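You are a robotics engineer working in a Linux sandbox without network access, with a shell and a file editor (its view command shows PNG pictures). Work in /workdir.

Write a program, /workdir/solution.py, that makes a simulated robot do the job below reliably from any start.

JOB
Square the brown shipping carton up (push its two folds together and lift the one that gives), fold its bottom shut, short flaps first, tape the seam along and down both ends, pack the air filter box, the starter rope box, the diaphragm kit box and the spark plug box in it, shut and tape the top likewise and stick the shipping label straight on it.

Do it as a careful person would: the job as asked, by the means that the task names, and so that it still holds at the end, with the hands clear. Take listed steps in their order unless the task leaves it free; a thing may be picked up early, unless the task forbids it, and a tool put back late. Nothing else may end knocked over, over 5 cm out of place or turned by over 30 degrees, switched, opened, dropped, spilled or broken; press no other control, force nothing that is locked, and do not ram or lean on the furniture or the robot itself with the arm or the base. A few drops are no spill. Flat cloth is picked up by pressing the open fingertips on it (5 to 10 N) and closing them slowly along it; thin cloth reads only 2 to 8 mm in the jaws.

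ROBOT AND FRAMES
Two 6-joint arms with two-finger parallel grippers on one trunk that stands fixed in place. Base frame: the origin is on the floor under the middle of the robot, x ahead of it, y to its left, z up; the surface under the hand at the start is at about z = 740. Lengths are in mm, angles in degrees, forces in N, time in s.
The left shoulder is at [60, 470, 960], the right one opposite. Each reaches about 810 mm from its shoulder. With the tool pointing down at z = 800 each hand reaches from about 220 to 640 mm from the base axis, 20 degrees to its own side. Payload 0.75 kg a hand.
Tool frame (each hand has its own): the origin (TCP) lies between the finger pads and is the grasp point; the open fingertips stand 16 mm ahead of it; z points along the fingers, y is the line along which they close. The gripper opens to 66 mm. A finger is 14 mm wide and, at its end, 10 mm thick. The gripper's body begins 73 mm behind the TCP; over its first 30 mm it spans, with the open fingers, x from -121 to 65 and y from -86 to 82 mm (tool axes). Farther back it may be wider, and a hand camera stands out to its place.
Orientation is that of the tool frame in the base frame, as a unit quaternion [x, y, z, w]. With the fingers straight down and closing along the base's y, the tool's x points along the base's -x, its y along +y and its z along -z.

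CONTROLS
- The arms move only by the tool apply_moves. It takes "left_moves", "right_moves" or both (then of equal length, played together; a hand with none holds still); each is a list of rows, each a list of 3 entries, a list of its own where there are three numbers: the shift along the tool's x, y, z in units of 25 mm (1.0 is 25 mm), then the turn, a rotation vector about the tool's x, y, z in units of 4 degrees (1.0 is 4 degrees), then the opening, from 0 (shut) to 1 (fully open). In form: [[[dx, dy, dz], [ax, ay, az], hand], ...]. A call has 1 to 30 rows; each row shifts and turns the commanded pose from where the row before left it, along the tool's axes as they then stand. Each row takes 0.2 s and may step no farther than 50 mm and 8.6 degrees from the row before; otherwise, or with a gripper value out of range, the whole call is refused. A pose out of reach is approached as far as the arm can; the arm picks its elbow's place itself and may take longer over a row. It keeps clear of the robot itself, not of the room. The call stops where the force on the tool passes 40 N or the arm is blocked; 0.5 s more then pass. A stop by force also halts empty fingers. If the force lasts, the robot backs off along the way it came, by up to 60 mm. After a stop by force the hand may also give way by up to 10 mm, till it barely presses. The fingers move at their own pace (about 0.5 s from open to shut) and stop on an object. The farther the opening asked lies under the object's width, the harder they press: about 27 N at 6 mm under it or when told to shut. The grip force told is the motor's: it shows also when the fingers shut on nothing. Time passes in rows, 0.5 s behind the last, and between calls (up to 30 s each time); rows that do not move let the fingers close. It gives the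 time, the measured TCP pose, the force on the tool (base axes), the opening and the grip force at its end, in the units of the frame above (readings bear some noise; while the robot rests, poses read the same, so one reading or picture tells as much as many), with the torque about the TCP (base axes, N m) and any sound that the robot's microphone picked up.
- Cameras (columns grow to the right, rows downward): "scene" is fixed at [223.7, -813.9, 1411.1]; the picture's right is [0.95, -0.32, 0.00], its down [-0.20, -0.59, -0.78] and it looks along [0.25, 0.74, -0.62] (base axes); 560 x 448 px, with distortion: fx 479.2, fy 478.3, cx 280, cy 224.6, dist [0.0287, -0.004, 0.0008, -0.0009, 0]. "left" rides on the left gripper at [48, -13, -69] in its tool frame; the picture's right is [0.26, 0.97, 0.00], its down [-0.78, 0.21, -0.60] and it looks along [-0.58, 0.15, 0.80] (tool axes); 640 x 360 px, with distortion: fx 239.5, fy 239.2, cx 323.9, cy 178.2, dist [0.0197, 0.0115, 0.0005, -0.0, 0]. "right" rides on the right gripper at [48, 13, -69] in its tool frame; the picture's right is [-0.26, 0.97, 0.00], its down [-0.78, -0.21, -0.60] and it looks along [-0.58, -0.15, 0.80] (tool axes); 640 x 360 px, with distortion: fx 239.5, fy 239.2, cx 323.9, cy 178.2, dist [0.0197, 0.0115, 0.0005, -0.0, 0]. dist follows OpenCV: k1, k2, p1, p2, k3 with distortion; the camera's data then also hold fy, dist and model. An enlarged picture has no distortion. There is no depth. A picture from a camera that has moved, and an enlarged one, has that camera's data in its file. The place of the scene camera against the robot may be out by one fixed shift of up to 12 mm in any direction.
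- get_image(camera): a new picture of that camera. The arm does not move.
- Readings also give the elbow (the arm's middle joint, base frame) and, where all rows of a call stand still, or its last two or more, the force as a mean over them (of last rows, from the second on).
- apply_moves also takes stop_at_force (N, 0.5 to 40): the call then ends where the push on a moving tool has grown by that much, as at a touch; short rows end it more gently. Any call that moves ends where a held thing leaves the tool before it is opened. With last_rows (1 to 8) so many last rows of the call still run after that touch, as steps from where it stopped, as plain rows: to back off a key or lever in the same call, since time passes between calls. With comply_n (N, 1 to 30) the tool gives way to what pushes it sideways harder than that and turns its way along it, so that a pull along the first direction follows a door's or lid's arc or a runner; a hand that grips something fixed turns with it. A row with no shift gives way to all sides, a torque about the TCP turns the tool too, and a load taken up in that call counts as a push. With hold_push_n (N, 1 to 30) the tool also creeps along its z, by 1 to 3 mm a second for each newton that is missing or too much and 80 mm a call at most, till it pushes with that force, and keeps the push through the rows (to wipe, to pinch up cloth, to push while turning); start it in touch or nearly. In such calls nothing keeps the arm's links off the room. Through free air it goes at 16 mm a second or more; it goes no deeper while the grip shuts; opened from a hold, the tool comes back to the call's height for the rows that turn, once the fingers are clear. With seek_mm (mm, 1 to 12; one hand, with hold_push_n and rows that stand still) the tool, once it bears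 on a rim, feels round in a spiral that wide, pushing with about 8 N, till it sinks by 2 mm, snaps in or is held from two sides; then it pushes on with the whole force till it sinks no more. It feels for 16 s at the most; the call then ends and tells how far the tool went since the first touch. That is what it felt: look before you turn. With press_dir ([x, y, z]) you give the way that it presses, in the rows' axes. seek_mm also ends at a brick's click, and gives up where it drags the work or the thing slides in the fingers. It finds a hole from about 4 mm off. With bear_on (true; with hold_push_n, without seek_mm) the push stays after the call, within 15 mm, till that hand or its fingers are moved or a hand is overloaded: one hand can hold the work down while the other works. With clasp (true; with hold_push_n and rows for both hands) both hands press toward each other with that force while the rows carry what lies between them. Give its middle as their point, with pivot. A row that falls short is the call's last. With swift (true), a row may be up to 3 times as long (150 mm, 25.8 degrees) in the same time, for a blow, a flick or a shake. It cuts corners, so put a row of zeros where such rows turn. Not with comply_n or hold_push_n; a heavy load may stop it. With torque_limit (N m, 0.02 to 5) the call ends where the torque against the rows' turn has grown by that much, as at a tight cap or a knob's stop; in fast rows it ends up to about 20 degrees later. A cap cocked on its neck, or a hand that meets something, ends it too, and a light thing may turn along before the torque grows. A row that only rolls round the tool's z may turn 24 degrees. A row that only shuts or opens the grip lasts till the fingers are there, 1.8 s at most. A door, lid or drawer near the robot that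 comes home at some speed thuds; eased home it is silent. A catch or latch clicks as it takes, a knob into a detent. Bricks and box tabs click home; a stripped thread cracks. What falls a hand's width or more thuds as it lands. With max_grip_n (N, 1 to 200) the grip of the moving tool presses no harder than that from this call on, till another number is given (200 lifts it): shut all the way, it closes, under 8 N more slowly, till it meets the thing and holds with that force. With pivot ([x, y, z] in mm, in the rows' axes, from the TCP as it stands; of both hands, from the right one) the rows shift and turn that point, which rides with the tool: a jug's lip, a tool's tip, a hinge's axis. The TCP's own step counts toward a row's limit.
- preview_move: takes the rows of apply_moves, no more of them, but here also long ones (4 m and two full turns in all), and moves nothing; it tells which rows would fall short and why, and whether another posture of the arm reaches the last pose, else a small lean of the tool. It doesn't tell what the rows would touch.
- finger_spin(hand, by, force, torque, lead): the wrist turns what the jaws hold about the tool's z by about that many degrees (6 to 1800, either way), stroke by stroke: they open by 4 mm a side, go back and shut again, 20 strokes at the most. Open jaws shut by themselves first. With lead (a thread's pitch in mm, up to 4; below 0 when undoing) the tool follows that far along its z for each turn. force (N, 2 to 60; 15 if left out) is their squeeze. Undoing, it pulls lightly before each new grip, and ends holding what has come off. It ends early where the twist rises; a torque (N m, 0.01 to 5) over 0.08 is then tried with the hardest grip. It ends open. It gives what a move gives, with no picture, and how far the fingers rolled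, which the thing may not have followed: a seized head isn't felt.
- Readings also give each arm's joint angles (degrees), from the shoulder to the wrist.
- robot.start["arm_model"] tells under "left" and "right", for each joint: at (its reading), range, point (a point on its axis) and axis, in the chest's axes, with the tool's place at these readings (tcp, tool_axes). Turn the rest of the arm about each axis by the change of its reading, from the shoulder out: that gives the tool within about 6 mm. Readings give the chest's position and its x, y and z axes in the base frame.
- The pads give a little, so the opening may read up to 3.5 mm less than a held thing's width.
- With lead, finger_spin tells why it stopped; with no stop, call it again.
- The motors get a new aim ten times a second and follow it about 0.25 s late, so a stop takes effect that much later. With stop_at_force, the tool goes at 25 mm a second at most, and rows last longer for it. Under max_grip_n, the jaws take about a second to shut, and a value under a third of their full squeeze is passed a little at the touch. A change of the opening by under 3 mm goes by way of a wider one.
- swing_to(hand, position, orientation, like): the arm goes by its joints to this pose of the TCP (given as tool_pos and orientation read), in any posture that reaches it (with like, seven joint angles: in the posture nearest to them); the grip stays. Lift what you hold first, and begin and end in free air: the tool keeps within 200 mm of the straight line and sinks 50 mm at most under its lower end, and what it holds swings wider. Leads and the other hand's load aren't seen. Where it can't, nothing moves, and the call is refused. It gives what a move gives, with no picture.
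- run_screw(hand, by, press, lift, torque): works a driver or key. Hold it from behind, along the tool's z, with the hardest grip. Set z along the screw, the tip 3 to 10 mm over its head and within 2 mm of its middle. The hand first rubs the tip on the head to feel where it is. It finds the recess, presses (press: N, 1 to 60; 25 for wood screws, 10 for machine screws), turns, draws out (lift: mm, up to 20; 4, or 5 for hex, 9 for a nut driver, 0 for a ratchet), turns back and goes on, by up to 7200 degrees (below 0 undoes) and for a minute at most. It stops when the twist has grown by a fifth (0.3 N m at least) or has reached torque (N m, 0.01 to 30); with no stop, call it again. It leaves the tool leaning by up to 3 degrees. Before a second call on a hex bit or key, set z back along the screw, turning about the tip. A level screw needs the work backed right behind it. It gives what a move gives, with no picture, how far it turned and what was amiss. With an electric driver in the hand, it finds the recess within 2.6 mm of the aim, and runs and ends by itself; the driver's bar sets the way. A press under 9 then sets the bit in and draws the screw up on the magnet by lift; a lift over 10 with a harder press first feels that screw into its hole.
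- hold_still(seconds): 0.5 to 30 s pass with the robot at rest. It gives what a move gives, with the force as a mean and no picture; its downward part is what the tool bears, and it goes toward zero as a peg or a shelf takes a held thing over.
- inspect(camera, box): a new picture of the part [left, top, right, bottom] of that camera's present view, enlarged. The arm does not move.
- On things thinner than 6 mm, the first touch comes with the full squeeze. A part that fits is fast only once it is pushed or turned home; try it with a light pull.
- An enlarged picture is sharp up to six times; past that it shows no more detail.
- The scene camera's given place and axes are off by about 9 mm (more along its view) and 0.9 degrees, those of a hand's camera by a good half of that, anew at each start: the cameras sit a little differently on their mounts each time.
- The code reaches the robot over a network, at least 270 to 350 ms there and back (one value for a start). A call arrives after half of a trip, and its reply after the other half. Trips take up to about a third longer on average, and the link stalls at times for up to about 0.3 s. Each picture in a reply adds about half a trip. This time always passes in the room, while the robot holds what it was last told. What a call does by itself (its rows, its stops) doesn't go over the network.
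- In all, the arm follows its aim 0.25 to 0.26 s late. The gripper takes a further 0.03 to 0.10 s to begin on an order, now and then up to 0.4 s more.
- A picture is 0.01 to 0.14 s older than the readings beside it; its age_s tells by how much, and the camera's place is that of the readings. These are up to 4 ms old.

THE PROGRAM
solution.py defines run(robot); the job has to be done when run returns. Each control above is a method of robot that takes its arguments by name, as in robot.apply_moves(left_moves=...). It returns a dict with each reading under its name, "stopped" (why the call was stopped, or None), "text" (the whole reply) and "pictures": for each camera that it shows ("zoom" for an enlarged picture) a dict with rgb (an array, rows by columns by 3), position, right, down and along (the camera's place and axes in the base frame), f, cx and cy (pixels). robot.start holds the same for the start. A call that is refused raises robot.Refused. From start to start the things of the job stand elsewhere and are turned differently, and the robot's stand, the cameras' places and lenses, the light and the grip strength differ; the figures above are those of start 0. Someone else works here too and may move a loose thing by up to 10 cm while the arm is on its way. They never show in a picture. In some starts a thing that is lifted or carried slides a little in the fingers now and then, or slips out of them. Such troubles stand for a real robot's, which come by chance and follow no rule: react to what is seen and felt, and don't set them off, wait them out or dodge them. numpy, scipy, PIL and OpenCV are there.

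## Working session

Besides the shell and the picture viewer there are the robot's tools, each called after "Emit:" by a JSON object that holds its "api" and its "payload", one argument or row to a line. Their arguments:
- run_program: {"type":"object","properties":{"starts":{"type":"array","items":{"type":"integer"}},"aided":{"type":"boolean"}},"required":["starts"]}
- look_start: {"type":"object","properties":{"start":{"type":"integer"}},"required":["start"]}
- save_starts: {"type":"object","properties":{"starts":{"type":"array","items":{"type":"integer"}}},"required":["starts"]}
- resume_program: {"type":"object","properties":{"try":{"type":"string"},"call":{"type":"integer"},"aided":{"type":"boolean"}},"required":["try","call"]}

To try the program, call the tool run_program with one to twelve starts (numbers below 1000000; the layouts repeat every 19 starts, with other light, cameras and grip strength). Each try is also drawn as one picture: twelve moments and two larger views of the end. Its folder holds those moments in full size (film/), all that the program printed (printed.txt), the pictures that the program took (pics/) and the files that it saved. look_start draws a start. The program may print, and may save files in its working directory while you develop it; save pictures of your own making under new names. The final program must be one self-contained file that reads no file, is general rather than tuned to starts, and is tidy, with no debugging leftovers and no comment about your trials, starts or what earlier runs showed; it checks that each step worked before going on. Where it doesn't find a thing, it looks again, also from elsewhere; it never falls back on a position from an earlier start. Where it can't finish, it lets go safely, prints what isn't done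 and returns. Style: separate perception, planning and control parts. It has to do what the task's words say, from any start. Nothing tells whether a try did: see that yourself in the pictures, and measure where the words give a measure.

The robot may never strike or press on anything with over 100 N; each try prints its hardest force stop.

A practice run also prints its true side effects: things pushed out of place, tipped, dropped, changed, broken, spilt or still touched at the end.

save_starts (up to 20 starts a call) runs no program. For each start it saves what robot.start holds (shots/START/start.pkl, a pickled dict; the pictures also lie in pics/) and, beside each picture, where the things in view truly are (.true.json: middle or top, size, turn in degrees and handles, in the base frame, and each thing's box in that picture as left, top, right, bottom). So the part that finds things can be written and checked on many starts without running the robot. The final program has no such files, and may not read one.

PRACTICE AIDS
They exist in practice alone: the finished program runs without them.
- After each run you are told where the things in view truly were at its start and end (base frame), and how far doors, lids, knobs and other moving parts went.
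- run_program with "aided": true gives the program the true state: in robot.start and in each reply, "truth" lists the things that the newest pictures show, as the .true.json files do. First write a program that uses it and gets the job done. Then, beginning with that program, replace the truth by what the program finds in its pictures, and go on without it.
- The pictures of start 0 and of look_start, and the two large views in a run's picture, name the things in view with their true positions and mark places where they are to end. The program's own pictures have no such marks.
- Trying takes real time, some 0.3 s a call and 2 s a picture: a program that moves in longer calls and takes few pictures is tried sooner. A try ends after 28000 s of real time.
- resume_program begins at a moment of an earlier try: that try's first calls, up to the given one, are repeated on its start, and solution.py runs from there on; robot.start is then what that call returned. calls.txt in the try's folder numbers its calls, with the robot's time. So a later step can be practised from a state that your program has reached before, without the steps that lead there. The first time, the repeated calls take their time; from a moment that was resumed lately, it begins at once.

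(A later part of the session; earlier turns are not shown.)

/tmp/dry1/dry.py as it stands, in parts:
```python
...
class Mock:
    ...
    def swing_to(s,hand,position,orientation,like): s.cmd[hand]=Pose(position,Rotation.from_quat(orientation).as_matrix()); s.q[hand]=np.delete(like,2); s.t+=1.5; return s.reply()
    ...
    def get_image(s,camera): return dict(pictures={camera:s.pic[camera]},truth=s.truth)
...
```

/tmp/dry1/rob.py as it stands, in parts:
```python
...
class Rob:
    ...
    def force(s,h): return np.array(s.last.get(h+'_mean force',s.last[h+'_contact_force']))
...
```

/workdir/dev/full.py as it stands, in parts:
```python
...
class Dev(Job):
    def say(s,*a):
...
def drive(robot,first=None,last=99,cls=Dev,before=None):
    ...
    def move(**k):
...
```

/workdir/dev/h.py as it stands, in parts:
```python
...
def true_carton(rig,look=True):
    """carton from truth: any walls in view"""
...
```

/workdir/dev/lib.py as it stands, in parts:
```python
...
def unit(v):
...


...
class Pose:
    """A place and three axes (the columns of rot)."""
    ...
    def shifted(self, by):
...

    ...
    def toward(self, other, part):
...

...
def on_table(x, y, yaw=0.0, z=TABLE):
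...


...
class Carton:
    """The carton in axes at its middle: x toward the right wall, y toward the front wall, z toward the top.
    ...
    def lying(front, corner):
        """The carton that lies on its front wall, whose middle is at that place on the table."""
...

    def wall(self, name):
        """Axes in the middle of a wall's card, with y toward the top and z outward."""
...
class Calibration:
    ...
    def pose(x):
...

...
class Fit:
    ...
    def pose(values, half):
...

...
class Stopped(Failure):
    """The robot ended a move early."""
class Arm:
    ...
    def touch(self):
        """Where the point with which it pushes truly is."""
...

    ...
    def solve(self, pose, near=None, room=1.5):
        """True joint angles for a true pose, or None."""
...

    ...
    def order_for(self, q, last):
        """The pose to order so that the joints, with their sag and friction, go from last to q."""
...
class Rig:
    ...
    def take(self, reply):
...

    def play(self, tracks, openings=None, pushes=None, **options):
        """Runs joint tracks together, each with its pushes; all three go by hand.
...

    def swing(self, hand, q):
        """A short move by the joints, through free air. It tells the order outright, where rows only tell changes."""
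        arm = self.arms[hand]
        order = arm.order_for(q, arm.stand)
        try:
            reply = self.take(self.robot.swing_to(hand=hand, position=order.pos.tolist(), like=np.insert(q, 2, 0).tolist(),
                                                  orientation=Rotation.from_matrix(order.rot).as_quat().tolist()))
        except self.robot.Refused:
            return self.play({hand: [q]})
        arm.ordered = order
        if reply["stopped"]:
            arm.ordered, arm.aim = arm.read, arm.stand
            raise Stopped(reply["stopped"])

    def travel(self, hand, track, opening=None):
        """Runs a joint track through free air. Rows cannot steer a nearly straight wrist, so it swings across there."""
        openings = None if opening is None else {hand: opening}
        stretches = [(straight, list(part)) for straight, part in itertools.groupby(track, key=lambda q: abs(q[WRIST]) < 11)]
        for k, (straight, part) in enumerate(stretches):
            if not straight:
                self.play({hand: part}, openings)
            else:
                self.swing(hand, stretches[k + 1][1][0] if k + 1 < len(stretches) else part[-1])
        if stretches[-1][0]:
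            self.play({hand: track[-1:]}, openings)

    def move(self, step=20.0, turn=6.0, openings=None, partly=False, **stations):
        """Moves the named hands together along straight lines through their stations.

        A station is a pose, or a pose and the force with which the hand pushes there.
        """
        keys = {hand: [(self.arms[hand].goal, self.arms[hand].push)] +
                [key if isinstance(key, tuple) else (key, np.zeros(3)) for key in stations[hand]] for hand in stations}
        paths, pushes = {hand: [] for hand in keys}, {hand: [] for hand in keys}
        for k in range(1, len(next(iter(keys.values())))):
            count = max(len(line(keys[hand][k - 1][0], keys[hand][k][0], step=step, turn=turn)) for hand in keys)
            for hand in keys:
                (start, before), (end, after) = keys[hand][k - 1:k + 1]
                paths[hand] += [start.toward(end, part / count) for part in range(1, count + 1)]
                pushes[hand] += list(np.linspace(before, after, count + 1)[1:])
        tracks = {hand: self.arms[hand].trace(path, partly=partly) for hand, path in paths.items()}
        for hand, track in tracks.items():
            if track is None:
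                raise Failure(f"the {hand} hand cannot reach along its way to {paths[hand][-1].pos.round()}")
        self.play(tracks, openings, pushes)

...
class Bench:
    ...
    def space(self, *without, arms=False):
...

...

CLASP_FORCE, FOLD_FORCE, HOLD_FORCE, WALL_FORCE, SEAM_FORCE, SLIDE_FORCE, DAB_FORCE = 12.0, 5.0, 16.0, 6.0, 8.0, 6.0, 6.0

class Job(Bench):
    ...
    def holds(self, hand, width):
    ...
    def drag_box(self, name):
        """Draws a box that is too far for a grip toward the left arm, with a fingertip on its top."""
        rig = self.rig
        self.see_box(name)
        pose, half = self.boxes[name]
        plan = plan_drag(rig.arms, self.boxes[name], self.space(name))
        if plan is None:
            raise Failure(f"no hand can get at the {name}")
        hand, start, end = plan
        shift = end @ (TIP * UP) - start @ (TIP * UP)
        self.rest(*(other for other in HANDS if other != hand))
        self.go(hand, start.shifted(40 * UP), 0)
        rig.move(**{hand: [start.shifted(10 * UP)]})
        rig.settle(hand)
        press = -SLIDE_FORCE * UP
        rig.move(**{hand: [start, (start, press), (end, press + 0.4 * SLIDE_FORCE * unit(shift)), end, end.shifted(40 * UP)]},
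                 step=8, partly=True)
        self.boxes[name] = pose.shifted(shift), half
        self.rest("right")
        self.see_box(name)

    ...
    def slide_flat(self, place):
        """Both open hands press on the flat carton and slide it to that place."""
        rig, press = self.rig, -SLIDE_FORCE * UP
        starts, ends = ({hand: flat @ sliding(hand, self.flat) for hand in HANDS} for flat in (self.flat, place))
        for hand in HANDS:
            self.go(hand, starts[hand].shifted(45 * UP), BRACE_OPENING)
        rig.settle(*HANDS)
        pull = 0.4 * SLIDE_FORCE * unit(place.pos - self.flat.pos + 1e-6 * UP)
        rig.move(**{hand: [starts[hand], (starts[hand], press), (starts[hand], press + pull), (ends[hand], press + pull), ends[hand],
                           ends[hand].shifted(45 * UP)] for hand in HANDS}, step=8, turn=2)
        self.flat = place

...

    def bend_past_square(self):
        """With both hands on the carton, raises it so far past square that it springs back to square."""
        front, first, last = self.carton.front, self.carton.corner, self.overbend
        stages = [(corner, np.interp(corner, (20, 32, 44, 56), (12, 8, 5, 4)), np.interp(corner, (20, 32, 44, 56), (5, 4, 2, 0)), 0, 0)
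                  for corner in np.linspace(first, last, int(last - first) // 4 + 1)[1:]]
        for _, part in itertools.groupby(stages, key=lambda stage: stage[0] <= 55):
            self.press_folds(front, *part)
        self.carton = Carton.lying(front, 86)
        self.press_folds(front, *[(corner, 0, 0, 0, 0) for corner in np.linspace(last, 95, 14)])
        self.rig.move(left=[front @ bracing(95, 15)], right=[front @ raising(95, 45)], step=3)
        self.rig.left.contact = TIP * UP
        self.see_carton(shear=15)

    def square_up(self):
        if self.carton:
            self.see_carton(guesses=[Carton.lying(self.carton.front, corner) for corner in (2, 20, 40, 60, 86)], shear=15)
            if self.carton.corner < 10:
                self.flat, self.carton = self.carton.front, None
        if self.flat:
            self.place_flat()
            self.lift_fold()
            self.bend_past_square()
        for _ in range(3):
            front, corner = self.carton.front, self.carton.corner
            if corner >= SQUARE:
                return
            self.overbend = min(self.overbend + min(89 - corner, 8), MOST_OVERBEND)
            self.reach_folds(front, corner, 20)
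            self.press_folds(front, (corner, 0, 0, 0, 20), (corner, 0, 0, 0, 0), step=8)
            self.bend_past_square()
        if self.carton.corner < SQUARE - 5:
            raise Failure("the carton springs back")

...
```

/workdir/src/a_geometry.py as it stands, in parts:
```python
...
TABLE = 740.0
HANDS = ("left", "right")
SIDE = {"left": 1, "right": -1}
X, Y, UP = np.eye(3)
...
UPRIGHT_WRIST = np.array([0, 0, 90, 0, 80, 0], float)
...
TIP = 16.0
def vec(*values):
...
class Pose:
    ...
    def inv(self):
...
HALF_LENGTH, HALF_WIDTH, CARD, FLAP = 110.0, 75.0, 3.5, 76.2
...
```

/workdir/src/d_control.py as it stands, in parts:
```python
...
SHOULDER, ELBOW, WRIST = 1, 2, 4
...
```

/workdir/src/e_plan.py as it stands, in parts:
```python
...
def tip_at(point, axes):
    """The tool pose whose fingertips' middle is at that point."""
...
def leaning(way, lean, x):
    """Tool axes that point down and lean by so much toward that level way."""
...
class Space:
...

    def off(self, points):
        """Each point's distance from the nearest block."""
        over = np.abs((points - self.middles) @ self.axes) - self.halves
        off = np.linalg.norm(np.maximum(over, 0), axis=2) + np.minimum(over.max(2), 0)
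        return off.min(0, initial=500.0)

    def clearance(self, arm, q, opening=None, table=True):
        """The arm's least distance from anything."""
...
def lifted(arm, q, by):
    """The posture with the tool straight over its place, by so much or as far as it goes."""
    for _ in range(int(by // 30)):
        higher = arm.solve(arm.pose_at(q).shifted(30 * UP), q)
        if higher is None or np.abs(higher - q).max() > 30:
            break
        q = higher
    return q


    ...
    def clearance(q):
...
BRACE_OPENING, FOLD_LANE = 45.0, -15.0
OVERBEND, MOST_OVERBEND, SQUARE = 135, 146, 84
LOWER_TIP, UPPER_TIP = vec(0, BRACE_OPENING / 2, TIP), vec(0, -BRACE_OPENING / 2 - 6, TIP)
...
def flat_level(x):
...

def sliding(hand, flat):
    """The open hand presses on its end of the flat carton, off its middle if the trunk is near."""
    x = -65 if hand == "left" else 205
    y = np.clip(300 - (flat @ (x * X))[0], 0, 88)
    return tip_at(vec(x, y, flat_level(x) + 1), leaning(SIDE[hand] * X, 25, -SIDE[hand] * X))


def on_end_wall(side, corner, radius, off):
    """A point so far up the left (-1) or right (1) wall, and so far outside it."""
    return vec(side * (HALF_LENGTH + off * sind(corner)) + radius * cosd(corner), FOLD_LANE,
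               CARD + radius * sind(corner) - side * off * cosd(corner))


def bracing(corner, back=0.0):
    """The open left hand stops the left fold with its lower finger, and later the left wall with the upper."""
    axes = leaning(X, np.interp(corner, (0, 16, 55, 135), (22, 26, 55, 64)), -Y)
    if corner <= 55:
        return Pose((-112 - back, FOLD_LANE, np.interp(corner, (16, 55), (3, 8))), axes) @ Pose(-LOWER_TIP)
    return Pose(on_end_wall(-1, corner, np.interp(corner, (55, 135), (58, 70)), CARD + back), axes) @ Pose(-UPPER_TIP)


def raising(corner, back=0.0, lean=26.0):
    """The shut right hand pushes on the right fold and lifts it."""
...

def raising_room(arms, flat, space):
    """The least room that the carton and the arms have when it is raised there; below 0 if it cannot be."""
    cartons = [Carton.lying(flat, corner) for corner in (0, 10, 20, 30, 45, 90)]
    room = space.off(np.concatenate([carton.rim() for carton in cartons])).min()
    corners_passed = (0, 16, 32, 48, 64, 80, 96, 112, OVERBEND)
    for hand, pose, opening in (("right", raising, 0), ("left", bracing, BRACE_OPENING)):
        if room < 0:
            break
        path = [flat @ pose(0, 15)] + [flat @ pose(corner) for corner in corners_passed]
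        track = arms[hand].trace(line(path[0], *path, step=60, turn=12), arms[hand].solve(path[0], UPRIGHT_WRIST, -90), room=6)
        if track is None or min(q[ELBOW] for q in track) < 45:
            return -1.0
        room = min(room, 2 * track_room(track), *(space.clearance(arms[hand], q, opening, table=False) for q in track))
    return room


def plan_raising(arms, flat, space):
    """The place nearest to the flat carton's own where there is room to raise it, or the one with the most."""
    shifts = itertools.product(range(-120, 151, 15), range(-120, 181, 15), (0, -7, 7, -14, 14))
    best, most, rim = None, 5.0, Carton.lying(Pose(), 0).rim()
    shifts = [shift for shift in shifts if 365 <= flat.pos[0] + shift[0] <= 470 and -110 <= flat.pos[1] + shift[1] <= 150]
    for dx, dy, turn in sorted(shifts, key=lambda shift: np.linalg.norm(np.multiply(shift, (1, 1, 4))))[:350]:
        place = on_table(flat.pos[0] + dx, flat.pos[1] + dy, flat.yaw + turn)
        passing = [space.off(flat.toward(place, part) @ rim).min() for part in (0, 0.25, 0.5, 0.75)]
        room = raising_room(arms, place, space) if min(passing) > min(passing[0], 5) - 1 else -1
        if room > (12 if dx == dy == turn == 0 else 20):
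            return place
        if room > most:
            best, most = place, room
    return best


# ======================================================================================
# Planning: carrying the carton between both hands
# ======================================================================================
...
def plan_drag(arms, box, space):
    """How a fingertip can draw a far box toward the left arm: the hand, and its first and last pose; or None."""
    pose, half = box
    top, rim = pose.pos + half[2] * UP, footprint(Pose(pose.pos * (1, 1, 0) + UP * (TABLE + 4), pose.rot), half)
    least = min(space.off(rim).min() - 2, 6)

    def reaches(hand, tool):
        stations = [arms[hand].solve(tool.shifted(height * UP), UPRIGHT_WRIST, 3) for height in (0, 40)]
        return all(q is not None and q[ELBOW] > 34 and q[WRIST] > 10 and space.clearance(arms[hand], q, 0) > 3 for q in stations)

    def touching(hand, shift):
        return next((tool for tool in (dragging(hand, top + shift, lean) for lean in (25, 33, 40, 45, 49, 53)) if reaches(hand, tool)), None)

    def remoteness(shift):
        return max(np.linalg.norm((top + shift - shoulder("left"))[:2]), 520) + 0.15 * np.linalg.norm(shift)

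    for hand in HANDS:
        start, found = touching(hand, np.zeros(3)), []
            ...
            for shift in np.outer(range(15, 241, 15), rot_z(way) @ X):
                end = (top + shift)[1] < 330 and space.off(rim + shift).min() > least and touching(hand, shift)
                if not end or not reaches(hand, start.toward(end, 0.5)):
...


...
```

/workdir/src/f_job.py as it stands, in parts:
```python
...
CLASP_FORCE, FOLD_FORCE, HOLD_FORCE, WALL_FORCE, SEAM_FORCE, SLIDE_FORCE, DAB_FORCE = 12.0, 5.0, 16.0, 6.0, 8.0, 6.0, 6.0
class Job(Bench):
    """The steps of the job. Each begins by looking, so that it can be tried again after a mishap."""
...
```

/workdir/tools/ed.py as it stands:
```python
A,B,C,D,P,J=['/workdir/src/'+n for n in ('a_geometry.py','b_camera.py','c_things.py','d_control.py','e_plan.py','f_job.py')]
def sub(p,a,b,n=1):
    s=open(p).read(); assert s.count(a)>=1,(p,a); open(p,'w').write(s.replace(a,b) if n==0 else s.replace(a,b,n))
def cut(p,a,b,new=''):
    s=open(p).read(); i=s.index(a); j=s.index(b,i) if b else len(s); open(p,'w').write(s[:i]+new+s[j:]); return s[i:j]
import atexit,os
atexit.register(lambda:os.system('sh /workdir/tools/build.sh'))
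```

```bash
cd /workdir; cp -r src dev/src_bak_3; PYTHONPATH=tools python3 - <<'E'
from ed import *
# ---- per-block clearances
sub(P,'''    def off(self, points):
        """Each point's distance from the nearest block."""
        over = np.abs((points - self.middles) @ self.axes) - self.halves
        off = np.linalg.norm(np.maximum(over, 0), axis=2) + np.minimum(over.max(2), 0)
        return off.min(0, initial=500.0)
''','''    def distances(self, points):
        """Each point's distance from each block."""
        over = np.abs((points - self.middles) @ self.axes) - self.halves
        return np.linalg.norm(np.maximum(over, 0), axis=2) + np.minimum(over.max(2), 0)

    def off(self, points):
        """Each point's distance from the nearest block."""
        return self.distances(points).min(0, initial=500.0)

    def lets_pass(self, before, after, margin):
        """Whether points that have moved keep the margin from each block, or at least what they had of it."""
        return (self.distances(after).min(1) > np.minimum(self.distances(before).min(1) - 2, margin)).all()
''')
sub(P,'''    least = min(space.off(rim).min() - 2, 6)
''','')
sub(P,'space.off(rim + shift).min() > least and','space.lets_pass(rim, rim + shift, 8) and')
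cut(P,'def plan_raising(','# =====','''def plan_raising(arms, flat, space):
    """The place nearest to the flat carton's own where there is room to raise it, or the one with the most."""
    shifts = itertools.product(range(-120, 151, 15), range(-120, 181, 15), range(-49, 50, 7))
    shifts = [(dx, dy, turn) for dx, dy, turn in shifts if 365 <= flat.pos[0] + dx <= 470 and -110 <= flat.pos[1] + dy <= 150
              and (turn == 0 or abs(flat.yaw + turn + 92) < 18)]
    best, most, rim = None, 5.0, Carton.lying(Pose(), 0).rim()
    for dx, dy, turn in sorted(shifts, key=lambda shift: np.linalg.norm(np.multiply(shift, (1, 1, 4))))[:500]:
        place = on_table(flat.pos[0] + dx, flat.pos[1] + dy, flat.yaw + turn)
        passes = all(space.lets_pass(flat @ rim, flat.toward(place, part) @ rim, 4) for part in (0.25, 0.5, 0.75))
        room = raising_room(arms, place, space) if passes else -1
        if room > (12 if dx == dy == turn == 0 else 20):
            return place
        if room > most:
            best, most = place, room
    return best


''')
cut(P,'def sliding(','def on_end_wall','''def sliding(hand, y):
    """The open hand presses on its end of the flat carton, so far off its middle."""
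    x = -65 if hand == "left" else 205
    return tip_at(vec(x, y, flat_level(x) + 1), leaning(SIDE[hand] * X, 25, -SIDE[hand] * X))


def plan_sliding(arm, flats, space):
    """The hold nearest to the middle with which the hand has room on the flat carton at all these places."""
    def room(hold):
        track = [arm.solve((flat @ hold).shifted(height * UP), UPRIGHT_WRIST) for flat in flats for height in (0, 45)]
        return min(-500 if q is None else space.clearance(arm, q, BRACE_OPENING, table=False) for q in track)

    return max((sliding(arm.hand, y) for y in (0, 22, -22, 44, 66, 88)), key=lambda hold: min(room(hold), 20))


''')
sub(J,'''        starts, ends = ({hand: flat @ sliding(hand, self.flat) for hand in HANDS} for flat in (self.flat, place))
''','''        holds = {hand: plan_sliding(rig.arms[hand], (self.flat, place), self.space("flat")) for hand in HANDS}
        starts, ends = ({hand: flat @ holds[hand] for hand in HANDS} for flat in (self.flat, place))
''')
sub(J,'''        press = -SLIDE_FORCE * UP
        rig.move(**{hand: [start, (start, press), (end, press + 0.4 * SLIDE_FORCE * unit(shift)), end, end.shifted(40 * UP)]},
                 step=8, partly=True)''','''        press, pull = -DRAG_FORCE * UP, 0.4 * DRAG_FORCE * unit(shift)
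        rig.move(**{hand: [start, (start, press), (start, press + pull / 2), (end, press + pull), end, end.shifted(40 * UP)]},
                 step=8, partly=True)''')
sub(J,'CLASP_FORCE, FOLD_FORCE, HOLD_FORCE, WALL_FORCE, SEAM_FORCE, SLIDE_FORCE, DAB_FORCE = 12.0, 5.0, 16.0, 6.0, 8.0, 6.0, 6.0',
 'DRAG_FORCE, SLIDE_FORCE, CLASP_FORCE, FOLD_FORCE, HOLD_FORCE = 10.0, 6.0, 12.0, 5.0, 16.0\nWALL_FORCE, SEAM_FORCE, DAB_FORCE = 6.0, 8.0, 6.0')
# ---- swings
cut(D,'    def swing(self','    def move(self','''    def swing(self, hand, q):
        """A short move by the joints, through free air. It tells the order outright, where rows only tell changes.

        The robot refuses some poses, so it offers others near it.
        """
        arm, nudges = self.arms[hand], (np.zeros(6), vec(0, 0, -3, 0, 0, 0), vec(2, 0, 0, 9, 0, -9), vec(-2, -2, 0, -9, 0, 9))
        for goal in (q + size * nudge for size in (1, 2) for nudge in nudges):
            order = arm.order_for(goal, arm.stand)
            with contextlib.suppress(self.robot.Refused):
                reply = self.take(self.robot.swing_to(hand=hand, position=order.pos.tolist(), like=np.insert(goal, 2, 0).tolist(),
                                                      orientation=Rotation.from_matrix(order.rot).as_quat().tolist()))
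                arm.ordered = order
                if reply["stopped"]:
                    arm.ordered, arm.aim = arm.read, arm.stand
                    raise Stopped(reply["stopped"])
                return
        arm.aim = arm.stand
        self.play({hand: [q]})

    def travel(self, hand, track, opening=None):
        """Runs a joint track through free air. Rows cannot steer a nearly straight wrist, so it swings across there."""
        openings = None if opening is None else {hand: opening}
        stretches = [(straight, list(part)) for straight, part in itertools.groupby(track, key=lambda q: abs(q[WRIST]) < 13)]
        for k, (straight, part) in enumerate(stretches):
            if not straight:
                self.play({hand: part}, openings)
            else:
                for q in part[5:-2:6] + [stretches[k + 1][1][0] if k + 1 < len(stretches) else part[-1]]:
                    self.swing(hand, q)
        if stretches[-1][0]:
            self.play({hand: track[-1:]}, openings)

''')
sub(P,'if higher is None or np.abs(higher - q).max() > 30:','if higher is None or np.abs(higher - q).max() > 20:')
# ---- overbend
sub(P,'OVERBEND, MOST_OVERBEND, SQUARE = 135, 146, 84','OVERBEND, MOST_OVERBEND, SQUARE = 135, 143, 85')
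sub(P,'''    axes = leaning(X, np.interp(corner, (0, 16, 55, 135), (22, 26, 55, 64)), -Y)''','''    axes = leaning(X, np.interp(corner, (0, 16, 55, 120), (22, 26, 55, 60)), -Y)''')
sub(P,'''    return Pose(on_end_wall(-1, corner, np.interp(corner, (55, 135), (58, 70)), CARD + back), axes) @ Pose(-UPPER_TIP)''',
'''    radius, slack = np.interp(corner, (55, 115, 125, 135, 146), (58, 62, 69, 82, 108)), np.interp(corner, (124, 146), (0, 9))
    return Pose(on_end_wall(-1, corner, radius, CARD + slack + back), axes) @ Pose(-UPPER_TIP)''')
sub(P,'''def raising_room(''','''def corner_past_square(height):
    """The corner angle past square at which the raising hand's fingertips are so high over the table."""
    angles = np.arange(160.0, 99.0, -5.0)
    return np.interp(height, [(raising(angle) @ (TIP * UP))[2] for angle in angles], angles)


def raising_room(''')
cut(J,'    def bend_past_square(self):','        self.carton = Carton.lying(front, 86)','''    def bend_past_square(self):
        """With both hands on the carton, raises it so far past square that it springs back to square."""
        def stage(corner):
            return (corner, np.interp(corner, (20, 32, 44, 56, 100, 135), (12, 8, 5, 4, 5, 7)), np.interp(corner, (20, 32, 44, 56), (5, 4, 2, 0)),
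                    np.interp(corner, (105, 120, 135), (0, 4, 8)), 0)

        front, first, last = self.carton.front, self.carton.corner, self.overbend - 6
        for _, part in itertools.groupby(np.linspace(first, last, int(last - first) // 4 + 1)[1:], key=lambda corner: corner <= 55):
            self.press_folds(front, *map(stage, part))
        for _ in range(5):
            missing = self.overbend - corner_past_square(self.rig.right.touch[2] - TABLE)
            if missing < 1 or last >= 146:
                break
            last += min(0.8 * missing, 4)
            self.press_folds(front, stage(last))
''')
sub(J,'''        self.press_folds(front, *[(corner, 0, 0, 0, 0) for corner in np.linspace(last, 95, 14)])''','''        self.press_folds(front, *[(corner, 0, 0, stage(corner)[3] / 2, 0) for corner in np.linspace(last, 95, 14)])''')
sub(J,'self.overbend = min(self.overbend + min(89 - corner, 8), MOST_OVERBEND)','self.overbend = min(self.overbend + min(89 - corner, 6), MOST_OVERBEND)')
E
grep "CK s3" runs/063_start23/notes.txt runs/063_start22/notes.txt runs/063_start26/notes.txt
cat > solution.py <<'E'
import sys; sys.path.insert(0,'/workdir/dev')
from full import *
class Bend(Dev):
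    def press_folds(s,front,*st,**k):
        if st[-1][0]>100 and len(st)>8 and st[0][0]<st[-1][0]:
            parts=[[x for x in st if x[0]<=110],[x for x in st if 110<x[0]<=121],[x for x in st if x[0]>121]]
        else: parts=[st]
        for p in parts:
            if not p: continue
            r=Job.press_folds(s,front,*p,**k)
            if p[-1][0]>90:
                s.rig.robot.get_image(camera='scene'); c=true_carton(s.rig,False); R=s.rig.right; L=s.rig.left
                s.say(f'cmd {p[-1][0]:.0f} true {c.corner:.0f} est {corner_past_square(R.touch[2]-TABLE):.0f} slide',(front.inv()@c.wall('front').pos).round(),'tilt',round(c.pose.rot[2,0]*57),'R',(front.inv()@R.touch).round(),R.force.round(),'L',(front.inv()@L.touch).round(),L.force.round(),L.width)
        return r
def run(robot): drive(robot,last=3,cls=Bend)
E
```

```text
runs/063_start23/notes.txt:[149 t312 c26] CK s3 call 149
runs/063_start22/notes.txt:[128 t257 c23] CK s3 call 128
runs/063_start26/notes.txt:[135 t276 c25] CK s3 call 135
```

Emit:
{"api": "run_program", "payload": {
  "starts": [21,22,23,28],
  "aided": true
}}

```text
start 21: the program ran to its end; ended at 351 s after 181 calls; force stops 0; side effects: none; picture: runs/067_start21/film.png
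truly, at the start (base frame, mm): brown shipping carton middle [403.0, -22.0, 742.0], turned -111.0 degrees; air filter box middle [307.0, 298.0, 757.0], turned 37.0 degrees; brown shipping carton inside top [362.0, -6.0, 818.0], turned -111.0 degrees; starter rope box middle [542.0, 251.0, 755.0], turned 91.0 degrees; diaphragm kit box middle [619.0, 77.0, 751.0], turned 90.0 degrees; spark plug box middle [429.0, 226.0, 753.0], turned 176.0 degrees; shipping label middle [604.0, -196.0, 815.0], turned -105.0 degrees; brown shipping carton back bottom flap middle [267.0, -130.0, 751.0], turned to 0.0 degrees (shut 90.0, open 0.0); brown shipping carton back wall middle [350.0, -162.0, 751.0], turned to 178.0 degrees (shut 90.0, open 0.0); brown shipping carton front bottom flap middle [320.0, 10.0, 742.0], turned to 0.0 degrees (shut 90.0, open 0.0); brown shipping carton left bottom flap middle [336.0, 41.0, 748.0], turned to 0.0 degrees (shut 90.0, open 0.0); brown shipping carton left wall middle [416.0, 11.0, 748.0], turned to 2.0 degrees (shut 90.0, open 0.0); brown shipping carton back top flap middle [433.0, -193.0, 751.0], turned to 0.0 degrees (shut 90.0, open 0.0); brown shipping carton front top flap middle [486.0, -53.0, 742.0], turned to 0.0 degrees (shut 90.0, open 0.0); brown shipping carton left top flap middle [495.0, -19.0, 748.0], turned to 0.0 degrees (shut 90.0, open 0.0)
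truly, at the end (base frame, mm): brown shipping carton middle [400.0, -31.0, 742.0], turned -111.0 degrees; air filter box middle [303.0, 315.0, 757.0], turned 89.0 degrees; starter rope box middle [395.0, 306.0, 755.0], turned 88.0 degrees; diaphragm kit box middle [356.0, 421.0, 751.0], turned 89.0 degrees; spark plug box middle [287.0, 428.0, 753.0], turned -91.0 degrees; shipping label middle [604.0, -196.0, 815.0], turned -105.0 degrees; brown shipping carton back bottom flap middle [319.0, 6.0, 895.0], turned to 0.0 degrees (shut 90.0, open 0.0); brown shipping carton back wall middle [402.0, -26.0, 895.0], turned to 88.1 degrees (shut 90.0, open 0.0); brown shipping carton left bottom flap middle [362.0, 106.0, 819.0], turned to -0.0 degrees (shut 90.0, open 0.0); brown shipping carton right bottom flap middle [281.0, -102.0, 819.0], turned to -0.0 degrees (shut 90.0, open 0.0); brown shipping carton right wall middle [361.0, -133.0, 819.0], turned to 91.9 degrees (shut 90.0, open 0.0); brown shipping carton back top flap middle [485.0, -58.0, 895.0], turned to 0.0 degrees (shut 90.0, open 0.0); brown shipping carton left wall middle [441.0, 76.0, 819.0], turned to 91.9 degrees (shut 90.0, open 0.0); brown shipping carton right top flap middle [440.0, -163.0, 819.0], turned to -0.0 degrees (shut 90.0, open 0.0); brown shipping carton left top flap middle [521.0, 45.0, 819.0], turned to -0.0 degrees (shut 90.0, open 0.0); brown shipping carton front bottom flap middle [317.0, 1.0, 742.0], turned to 0.1 degrees (shut 90.0, open 0.0)
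truly, parts that move: brown shipping carton back bottom flap turns from 90 (shut) to 0 (open) degrees: 0 at the start, 0 to 0 on the way, 0 at the end; brown shipping carton back wall turns from 90 (shut) to 0 (open) degrees: 178 at the start, 45 to 178 on the way, 88.1 at the end; brown shipping carton front bottom flap turns from 90 (shut) to 0 (open) degrees: 0 at the start, 0 to 0.1 on the way, 0.1 at the end; brown shipping carton left bottom flap turns from 90 (shut) to 0 (open) degrees: 0 at the start, 0 to 0 on the way, -0 at the end; brown shipping carton left wall turns from 90 (shut) to 0 (open) degrees: 2 at the start, 2 to 135 on the way, 91.9 at the end; brown shipping carton back top flap turns from 90 (shut) to 0 (open) degrees: 0 at the start, 0 to 0 on the way, 0 at the end; brown shipping carton front top flap turns from 90 (shut) to 0 (open) degrees: 0 at the start, 0 to 0 on the way, 0 at the end; brown shipping carton left top flap turns from 90 (shut) to 0 (open) degrees: 0 at the start, 0 to 0 on the way, -0 at the end
steps done to 3

start 22: the program ran to its end; ended at 401 s after 183 calls; force stops 0; side effects: none; picture: runs/067_start22/film.png
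truly, at the start (base frame, mm): brown shipping carton middle [317.0, -72.0, 742.0], turned -107.0 degrees; air filter box middle [346.0, 281.0, 757.0], turned -125.0 degrees; brown shipping carton inside top [274.0, -58.0, 818.0], turned -107.0 degrees; starter rope box middle [387.0, 149.0, 755.0], turned -76.0 degrees; diaphragm kit box middle [494.0, 47.0, 751.0], turned -125.0 degrees; spark plug box middle [497.0, 154.0, 753.0], turned 115.0 degrees; shipping label middle [515.0, -258.0, 815.0], turned -99.0 degrees; brown shipping carton left wall middle [327.0, -38.0, 748.0], turned to 2.0 degrees (shut 90.0, open 0.0); brown shipping carton front top flap middle [402.0, -98.0, 742.0], turned to 0.0 degrees (shut 90.0, open 0.0); brown shipping carton left top flap middle [408.0, -63.0, 748.0], turned to 0.0 degrees (shut 90.0, open 0.0); brown shipping carton back wall middle [273.0, -215.0, 751.0], turned to 178.0 degrees (shut 90.0, open 0.0); brown shipping carton back top flap middle [357.0, -241.0, 751.0], turned to 0.0 degrees (shut 90.0, open 0.0); brown shipping carton front bottom flap middle [232.0, -45.0, 742.0], turned to 0.0 degrees (shut 90.0, open 0.0); brown shipping carton left bottom flap middle [246.0, -13.0, 748.0], turned to 0.0 degrees (shut 90.0, open 0.0); brown shipping carton back bottom flap middle [188.0, -189.0, 751.0], turned to 0.0 degrees (shut 90.0, open 0.0); brown shipping carton right wall middle [262.0, -249.0, 744.0], turned to 2.0 degrees (shut 90.0, open 0.0)
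truly, at the end (base frame, mm): brown shipping carton middle [373.0, 43.0, 742.0], turned -104.0 degrees; air filter box middle [284.0, 306.0, 757.0], turned 179.0 degrees; starter rope box middle [284.0, 397.0, 755.0], turned -92.0 degrees; diaphragm kit box middle [502.0, 293.0, 751.0], turned -1.0 degrees; spark plug box middle [385.0, 404.0, 753.0], turned -1.0 degrees; shipping label middle [515.0, -258.0, 815.0], turned -99.0 degrees; brown shipping carton back bottom flap middle [287.0, 67.0, 895.0], turned to 0.0 degrees (shut 90.0, open 0.0); brown shipping carton back wall middle [373.0, 45.0, 895.0], turned to 88.9 degrees (shut 90.0, open 0.0); brown shipping carton left bottom flap middle [317.0, 173.0, 819.0], turned to 0.0 degrees (shut 90.0, open 0.0); brown shipping carton right bottom flap middle [264.0, -44.0, 819.0], turned to -0.0 degrees (shut 90.0, open 0.0); brown shipping carton right wall middle [346.0, -65.0, 819.0], turned to 91.1 degrees (shut 90.0, open 0.0); brown shipping carton left wall middle [400.0, 153.0, 819.0], turned to 91.1 degrees (shut 90.0, open 0.0); brown shipping carton back top flap middle [460.0, 24.0, 895.0], turned to 0.5 degrees (shut 90.0, open 0.0); brown shipping carton right top flap middle [429.0, -85.0, 819.0], turned to -0.1 degrees (shut 90.0, open 0.0); brown shipping carton left top flap middle [482.0, 132.0, 819.0], turned to 0.0 degrees (shut 90.0, open 0.0); brown shipping carton front bottom flap middle [286.0, 64.0, 742.0], turned to 0.0 degrees (shut 90.0, open 0.0)
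truly, parts that move: brown shipping carton left wall turns from 90 (shut) to 0 (open) degrees: 2 at the start, 2 to 135 on the way, 91.1 at the end; brown shipping carton front top flap turns from 90 (shut) to 0 (open) degrees: 0 at the start, 0 to 0.6 on the way, 0.6 at the end; brown shipping carton left top flap turns from 90 (shut) to 0 (open) degrees: 0 at the start, 0 to 0 on the way, 0 at the end; brown shipping carton back wall turns from 90 (shut) to 0 (open) degrees: 178 at the start, 45 to 178 on the way, 88.9 at the end; brown shipping carton back top flap turns from 90 (shut) to 0 (open) degrees: 0 at the start, 0 to 0.5 on the way, 0.5 at the end; brown shipping carton front bottom flap turns from 90 (shut) to 0 (open) degrees: 0 at the start, 0 to 0.1 on the way, 0 at the end; brown shipping carton left bottom flap turns from 90 (shut) to 0 (open) degrees: 0 at the start, 0 to 0 on the way, 0 at the end; brown shipping carton back bottom flap turns from 90 (shut) to 0 (open) degrees: 0 at the start, 0 to 0 on the way, 0 at the end
steps done to 3

start 23: the program ran to its end; ended at 369 s after 179 calls; force stops 0; side effects: none; picture: runs/067_start23/film.png
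truly, at the start (base frame, mm): brown shipping carton middle [405.0, -45.0, 742.0], turned -90.0 degrees; air filter box middle [497.0, 237.0, 757.0], turned -8.0 degrees; brown shipping carton inside top [360.0, -45.0, 818.0], turned -90.0 degrees; starter rope box middle [595.0, -95.0, 755.0], turned 134.0 degrees; diaphragm kit box middle [326.0, 189.0, 751.0], turned 74.0 degrees; spark plug box middle [634.0, 227.0, 753.0], turned 100.0 degrees; shipping label middle [605.0, -270.0, 815.0], turned -90.0 degrees; brown shipping carton back wall middle [405.0, -195.0, 751.0], turned to 178.0 degrees (shut 90.0, open 0.0); brown shipping carton back bottom flap middle [316.0, -195.0, 751.0], turned to 0.0 degrees (shut 90.0, open 0.0); brown shipping carton right wall middle [405.0, -230.0, 744.0], turned to 2.0 degrees (shut 90.0, open 0.0); brown shipping carton right bottom flap middle [320.0, -230.0, 744.0], turned to -0.0 degrees (shut 90.0, open 0.0); brown shipping carton back top flap middle [494.0, -195.0, 751.0], turned to 0.0 degrees (shut 90.0, open 0.0); brown shipping carton right top flap middle [490.0, -230.0, 744.0], turned to -0.0 degrees (shut 90.0, open 0.0); brown shipping carton front bottom flap middle [316.0, -45.0, 742.0], turned to 0.0 degrees (shut 90.0, open 0.0); brown shipping carton left wall middle [405.0, -10.0, 748.0], turned to 2.0 degrees (shut 90.0, open 0.0); brown shipping carton left bottom flap middle [320.0, -10.0, 748.0], turned to 0.0 degrees (shut 90.0, open 0.0)
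truly, at the end (base frame, mm): brown shipping carton middle [405.0, -45.0, 742.0], turned -90.0 degrees; air filter box middle [377.0, 338.0, 757.0], turned 89.0 degrees; brown shipping carton inside top [360.0, -45.0, 818.0], turned -90.0 degrees; starter rope box middle [606.0, 29.0, 773.0], turned -62.0 degrees; spark plug box middle [478.0, 286.0, 753.0], turned -1.0 degrees; shipping label middle [605.0, -270.0, 815.0], turned -90.0 degrees; red tape gun middle [449.0, -446.0, 769.0], turned 10.0 degrees; brown shipping carton right bottom flap middle [320.0, -230.0, 744.0], turned to -0.0 degrees (shut 90.0, open 0.0); brown shipping carton right wall middle [405.0, -230.0, 744.0], turned to 2.0 degrees (shut 90.0, open 0.0); brown shipping carton back bottom flap middle [316.0, -195.0, 751.0], turned to 0.0 degrees (shut 90.0, open 0.0); brown shipping carton back wall middle [405.0, -195.0, 751.0], turned to 178.0 degrees (shut 90.0, open 0.0); brown shipping carton right top flap middle [490.0, -230.0, 744.0], turned to -0.0 degrees (shut 90.0, open 0.0); brown shipping carton back top flap middle [494.0, -195.0, 751.0], turned to 0.0 degrees (shut 90.0, open 0.0)
truly, parts that move: brown shipping carton back wall turns from 90 (shut) to 0 (open) degrees: 178 at the start, 178 to 178 on the way, 178 at the end; brown shipping carton back bottom flap turns from 90 (shut) to 0 (open) degrees: 0 at the start, 0 to 0 on the way, 0 at the end; brown shipping carton right wall turns from 90 (shut) to 0 (open) degrees: 2 at the start, 2 to 2 on the way, 2 at the end; brown shipping carton right bottom flap turns from 90 (shut) to 0 (open) degrees: -0 at the start, -0 to -0 on the way, -0 at the end; brown shipping carton back top flap turns from 90 (shut) to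 0 (open) degrees: 0 at the start, 0 to 0 on the way, 0 at the end; brown shipping carton right top flap turns from 90 (shut) to 0 (open) degrees: -0 at the start, -0 to -0 on the way, -0 at the end; brown shipping carton front bottom flap turns from 90 (shut) to 0 (open) degrees: 0 at the start, 0 to 0 on the way, 0 at the end; brown shipping carton left wall turns from 90 (shut) to 0 (open) degrees: 2 at the start, 2 to 2 on the way, 2 at the end
Mishap: the starter rope box was not found.
Mishap: the starter rope box was not found.
Mishap: the starter rope box was not found.
NOT DONE from 2 making room

start 28: the program ran to its end; ended at 571 s after 253 calls; force stops 0; side effects: none; picture: runs/067_start28/film.png
truly, at the start (base frame, mm): brown shipping carton middle [443.0, 7.0, 742.0], turned -95.0 degrees; air filter box middle [364.0, 311.0, 757.0], turned 65.0 degrees; brown shipping carton inside top [398.0, 11.0, 818.0], turned -95.0 degrees; starter rope box middle [639.0, -85.0, 755.0], turned 177.0 degrees; diaphragm kit box middle [417.0, 197.0, 751.0], turned 171.0 degrees; spark plug box middle [650.0, 86.0, 753.0], turned -91.0 degrees; shipping label middle [698.0, -257.0, 815.0], turned -82.0 degrees; brown shipping carton back wall middle [429.0, -142.0, 751.0], turned to 178.0 degrees (shut 90.0, open 0.0); brown shipping carton back bottom flap middle [341.0, -134.0, 751.0], turned to 0.0 degrees (shut 90.0, open 0.0); brown shipping carton right wall middle [426.0, -177.0, 744.0], turned to 2.0 degrees (shut 90.0, open 0.0); brown shipping carton right bottom flap middle [341.0, -169.0, 744.0], turned to -0.0 degrees (shut 90.0, open 0.0); brown shipping carton back top flap middle [517.0, -150.0, 751.0], turned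 to 0.0 degrees (shut 90.0, open 0.0); brown shipping carton left bottom flap middle [361.0, 50.0, 748.0], turned to 0.0 degrees (shut 90.0, open 0.0); brown shipping carton right top flap middle [510.0, -185.0, 744.0], turned to -0.0 degrees (shut 90.0, open 0.0); brown shipping carton left wall middle [446.0, 42.0, 748.0], turned to 2.0 degrees (shut 90.0, open 0.0); brown shipping carton front bottom flap middle [354.0, 15.0, 742.0], turned to 0.0 degrees (shut 90.0, open 0.0)
truly, at the end (base frame, mm): brown shipping carton middle [453.0, -6.0, 742.0], turned -103.0 degrees; air filter box middle [300.0, 320.0, 757.0], turned 90.0 degrees; starter rope box middle [471.0, 400.0, 755.0], turned -90.0 degrees; diaphragm kit box middle [390.0, 320.0, 751.0], turned -91.0 degrees; spark plug box middle [307.0, 410.0, 753.0], turned 180.0 degrees; shipping label middle [698.0, -257.0, 815.0], turned -82.0 degrees; brown shipping carton back bottom flap middle [368.0, 18.0, 895.0], turned to 0.0 degrees (shut 90.0, open 0.0); brown shipping carton back wall middle [454.0, -1.0, 895.0], turned to 88.3 degrees (shut 90.0, open 0.0); brown shipping carton right bottom flap middle [346.0, -94.0, 819.0], turned to -0.0 degrees (shut 90.0, open 0.0); brown shipping carton left bottom flap middle [396.0, 124.0, 819.0], turned to 0.0 degrees (shut 90.0, open 0.0); brown shipping carton right wall middle [429.0, -113.0, 819.0], turned to 91.7 degrees (shut 90.0, open 0.0); brown shipping carton left wall middle [479.0, 105.0, 819.0], turned to 91.7 degrees (shut 90.0, open 0.0); brown shipping carton back top flap middle [541.0, -21.0, 895.0], turned to 0.0 degrees (shut 90.0, open 0.0); brown shipping carton right top flap middle [512.0, -132.0, 819.0], turned to -0.0 degrees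 (shut 90.0, open 0.0); brown shipping carton left top flap middle [561.0, 86.0, 819.0], turned to 0.0 degrees (shut 90.0, open 0.0); brown shipping carton front bottom flap middle [367.0, 14.0, 742.0], turned to 0.1 degrees (shut 90.0, open 0.0)
truly, parts that move: brown shipping carton back wall turns from 90 (shut) to 0 (open) degrees: 178 at the start, 45 to 178 on the way, 88.3 at the end; brown shipping carton back bottom flap turns from 90 (shut) to 0 (open) degrees: 0 at the start, 0 to 0 on the way, 0 at the end; brown shipping carton right wall turns from 90 (shut) to 0 (open) degrees: 2 at the start, 2 to 135 on the way, 91.7 at the end; brown shipping carton right bottom flap turns from 90 (shut) to 0 (open) degrees: -0 at the start, -0 to -0 on the way, -0 at the end; brown shipping carton back top flap turns from 90 (shut) to 0 (open) degrees: 0 at the start, 0 to 0 on the way, 0 at the end; brown shipping carton left bottom flap turns from 90 (shut) to 0 (open) degrees: 0 at the start, 0 to 0 on the way, 0 at the end; brown shipping carton right top flap turns from 90 (shut) to 0 (open) degrees: -0 at the start, -0 to -0 on the way, -0 at the end; brown shipping carton left wall turns from 90 (shut) to 0 (open) degrees: 2 at the start, 2 to 135 on the way, 91.7 at the end
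Mishap: the starter rope box stays out of reach.
/workdir/dev/h.py:86: UserWarning: Optimal rotation is not uniquely or poorly defined for the given sets of vectors.
  A,B=np.array(pts,float).transpose(1,0,2); R=Rotation.align_vectors(B-B.mean(0),A-A.mean(0))[0].as_matrix()
steps done to 3
```

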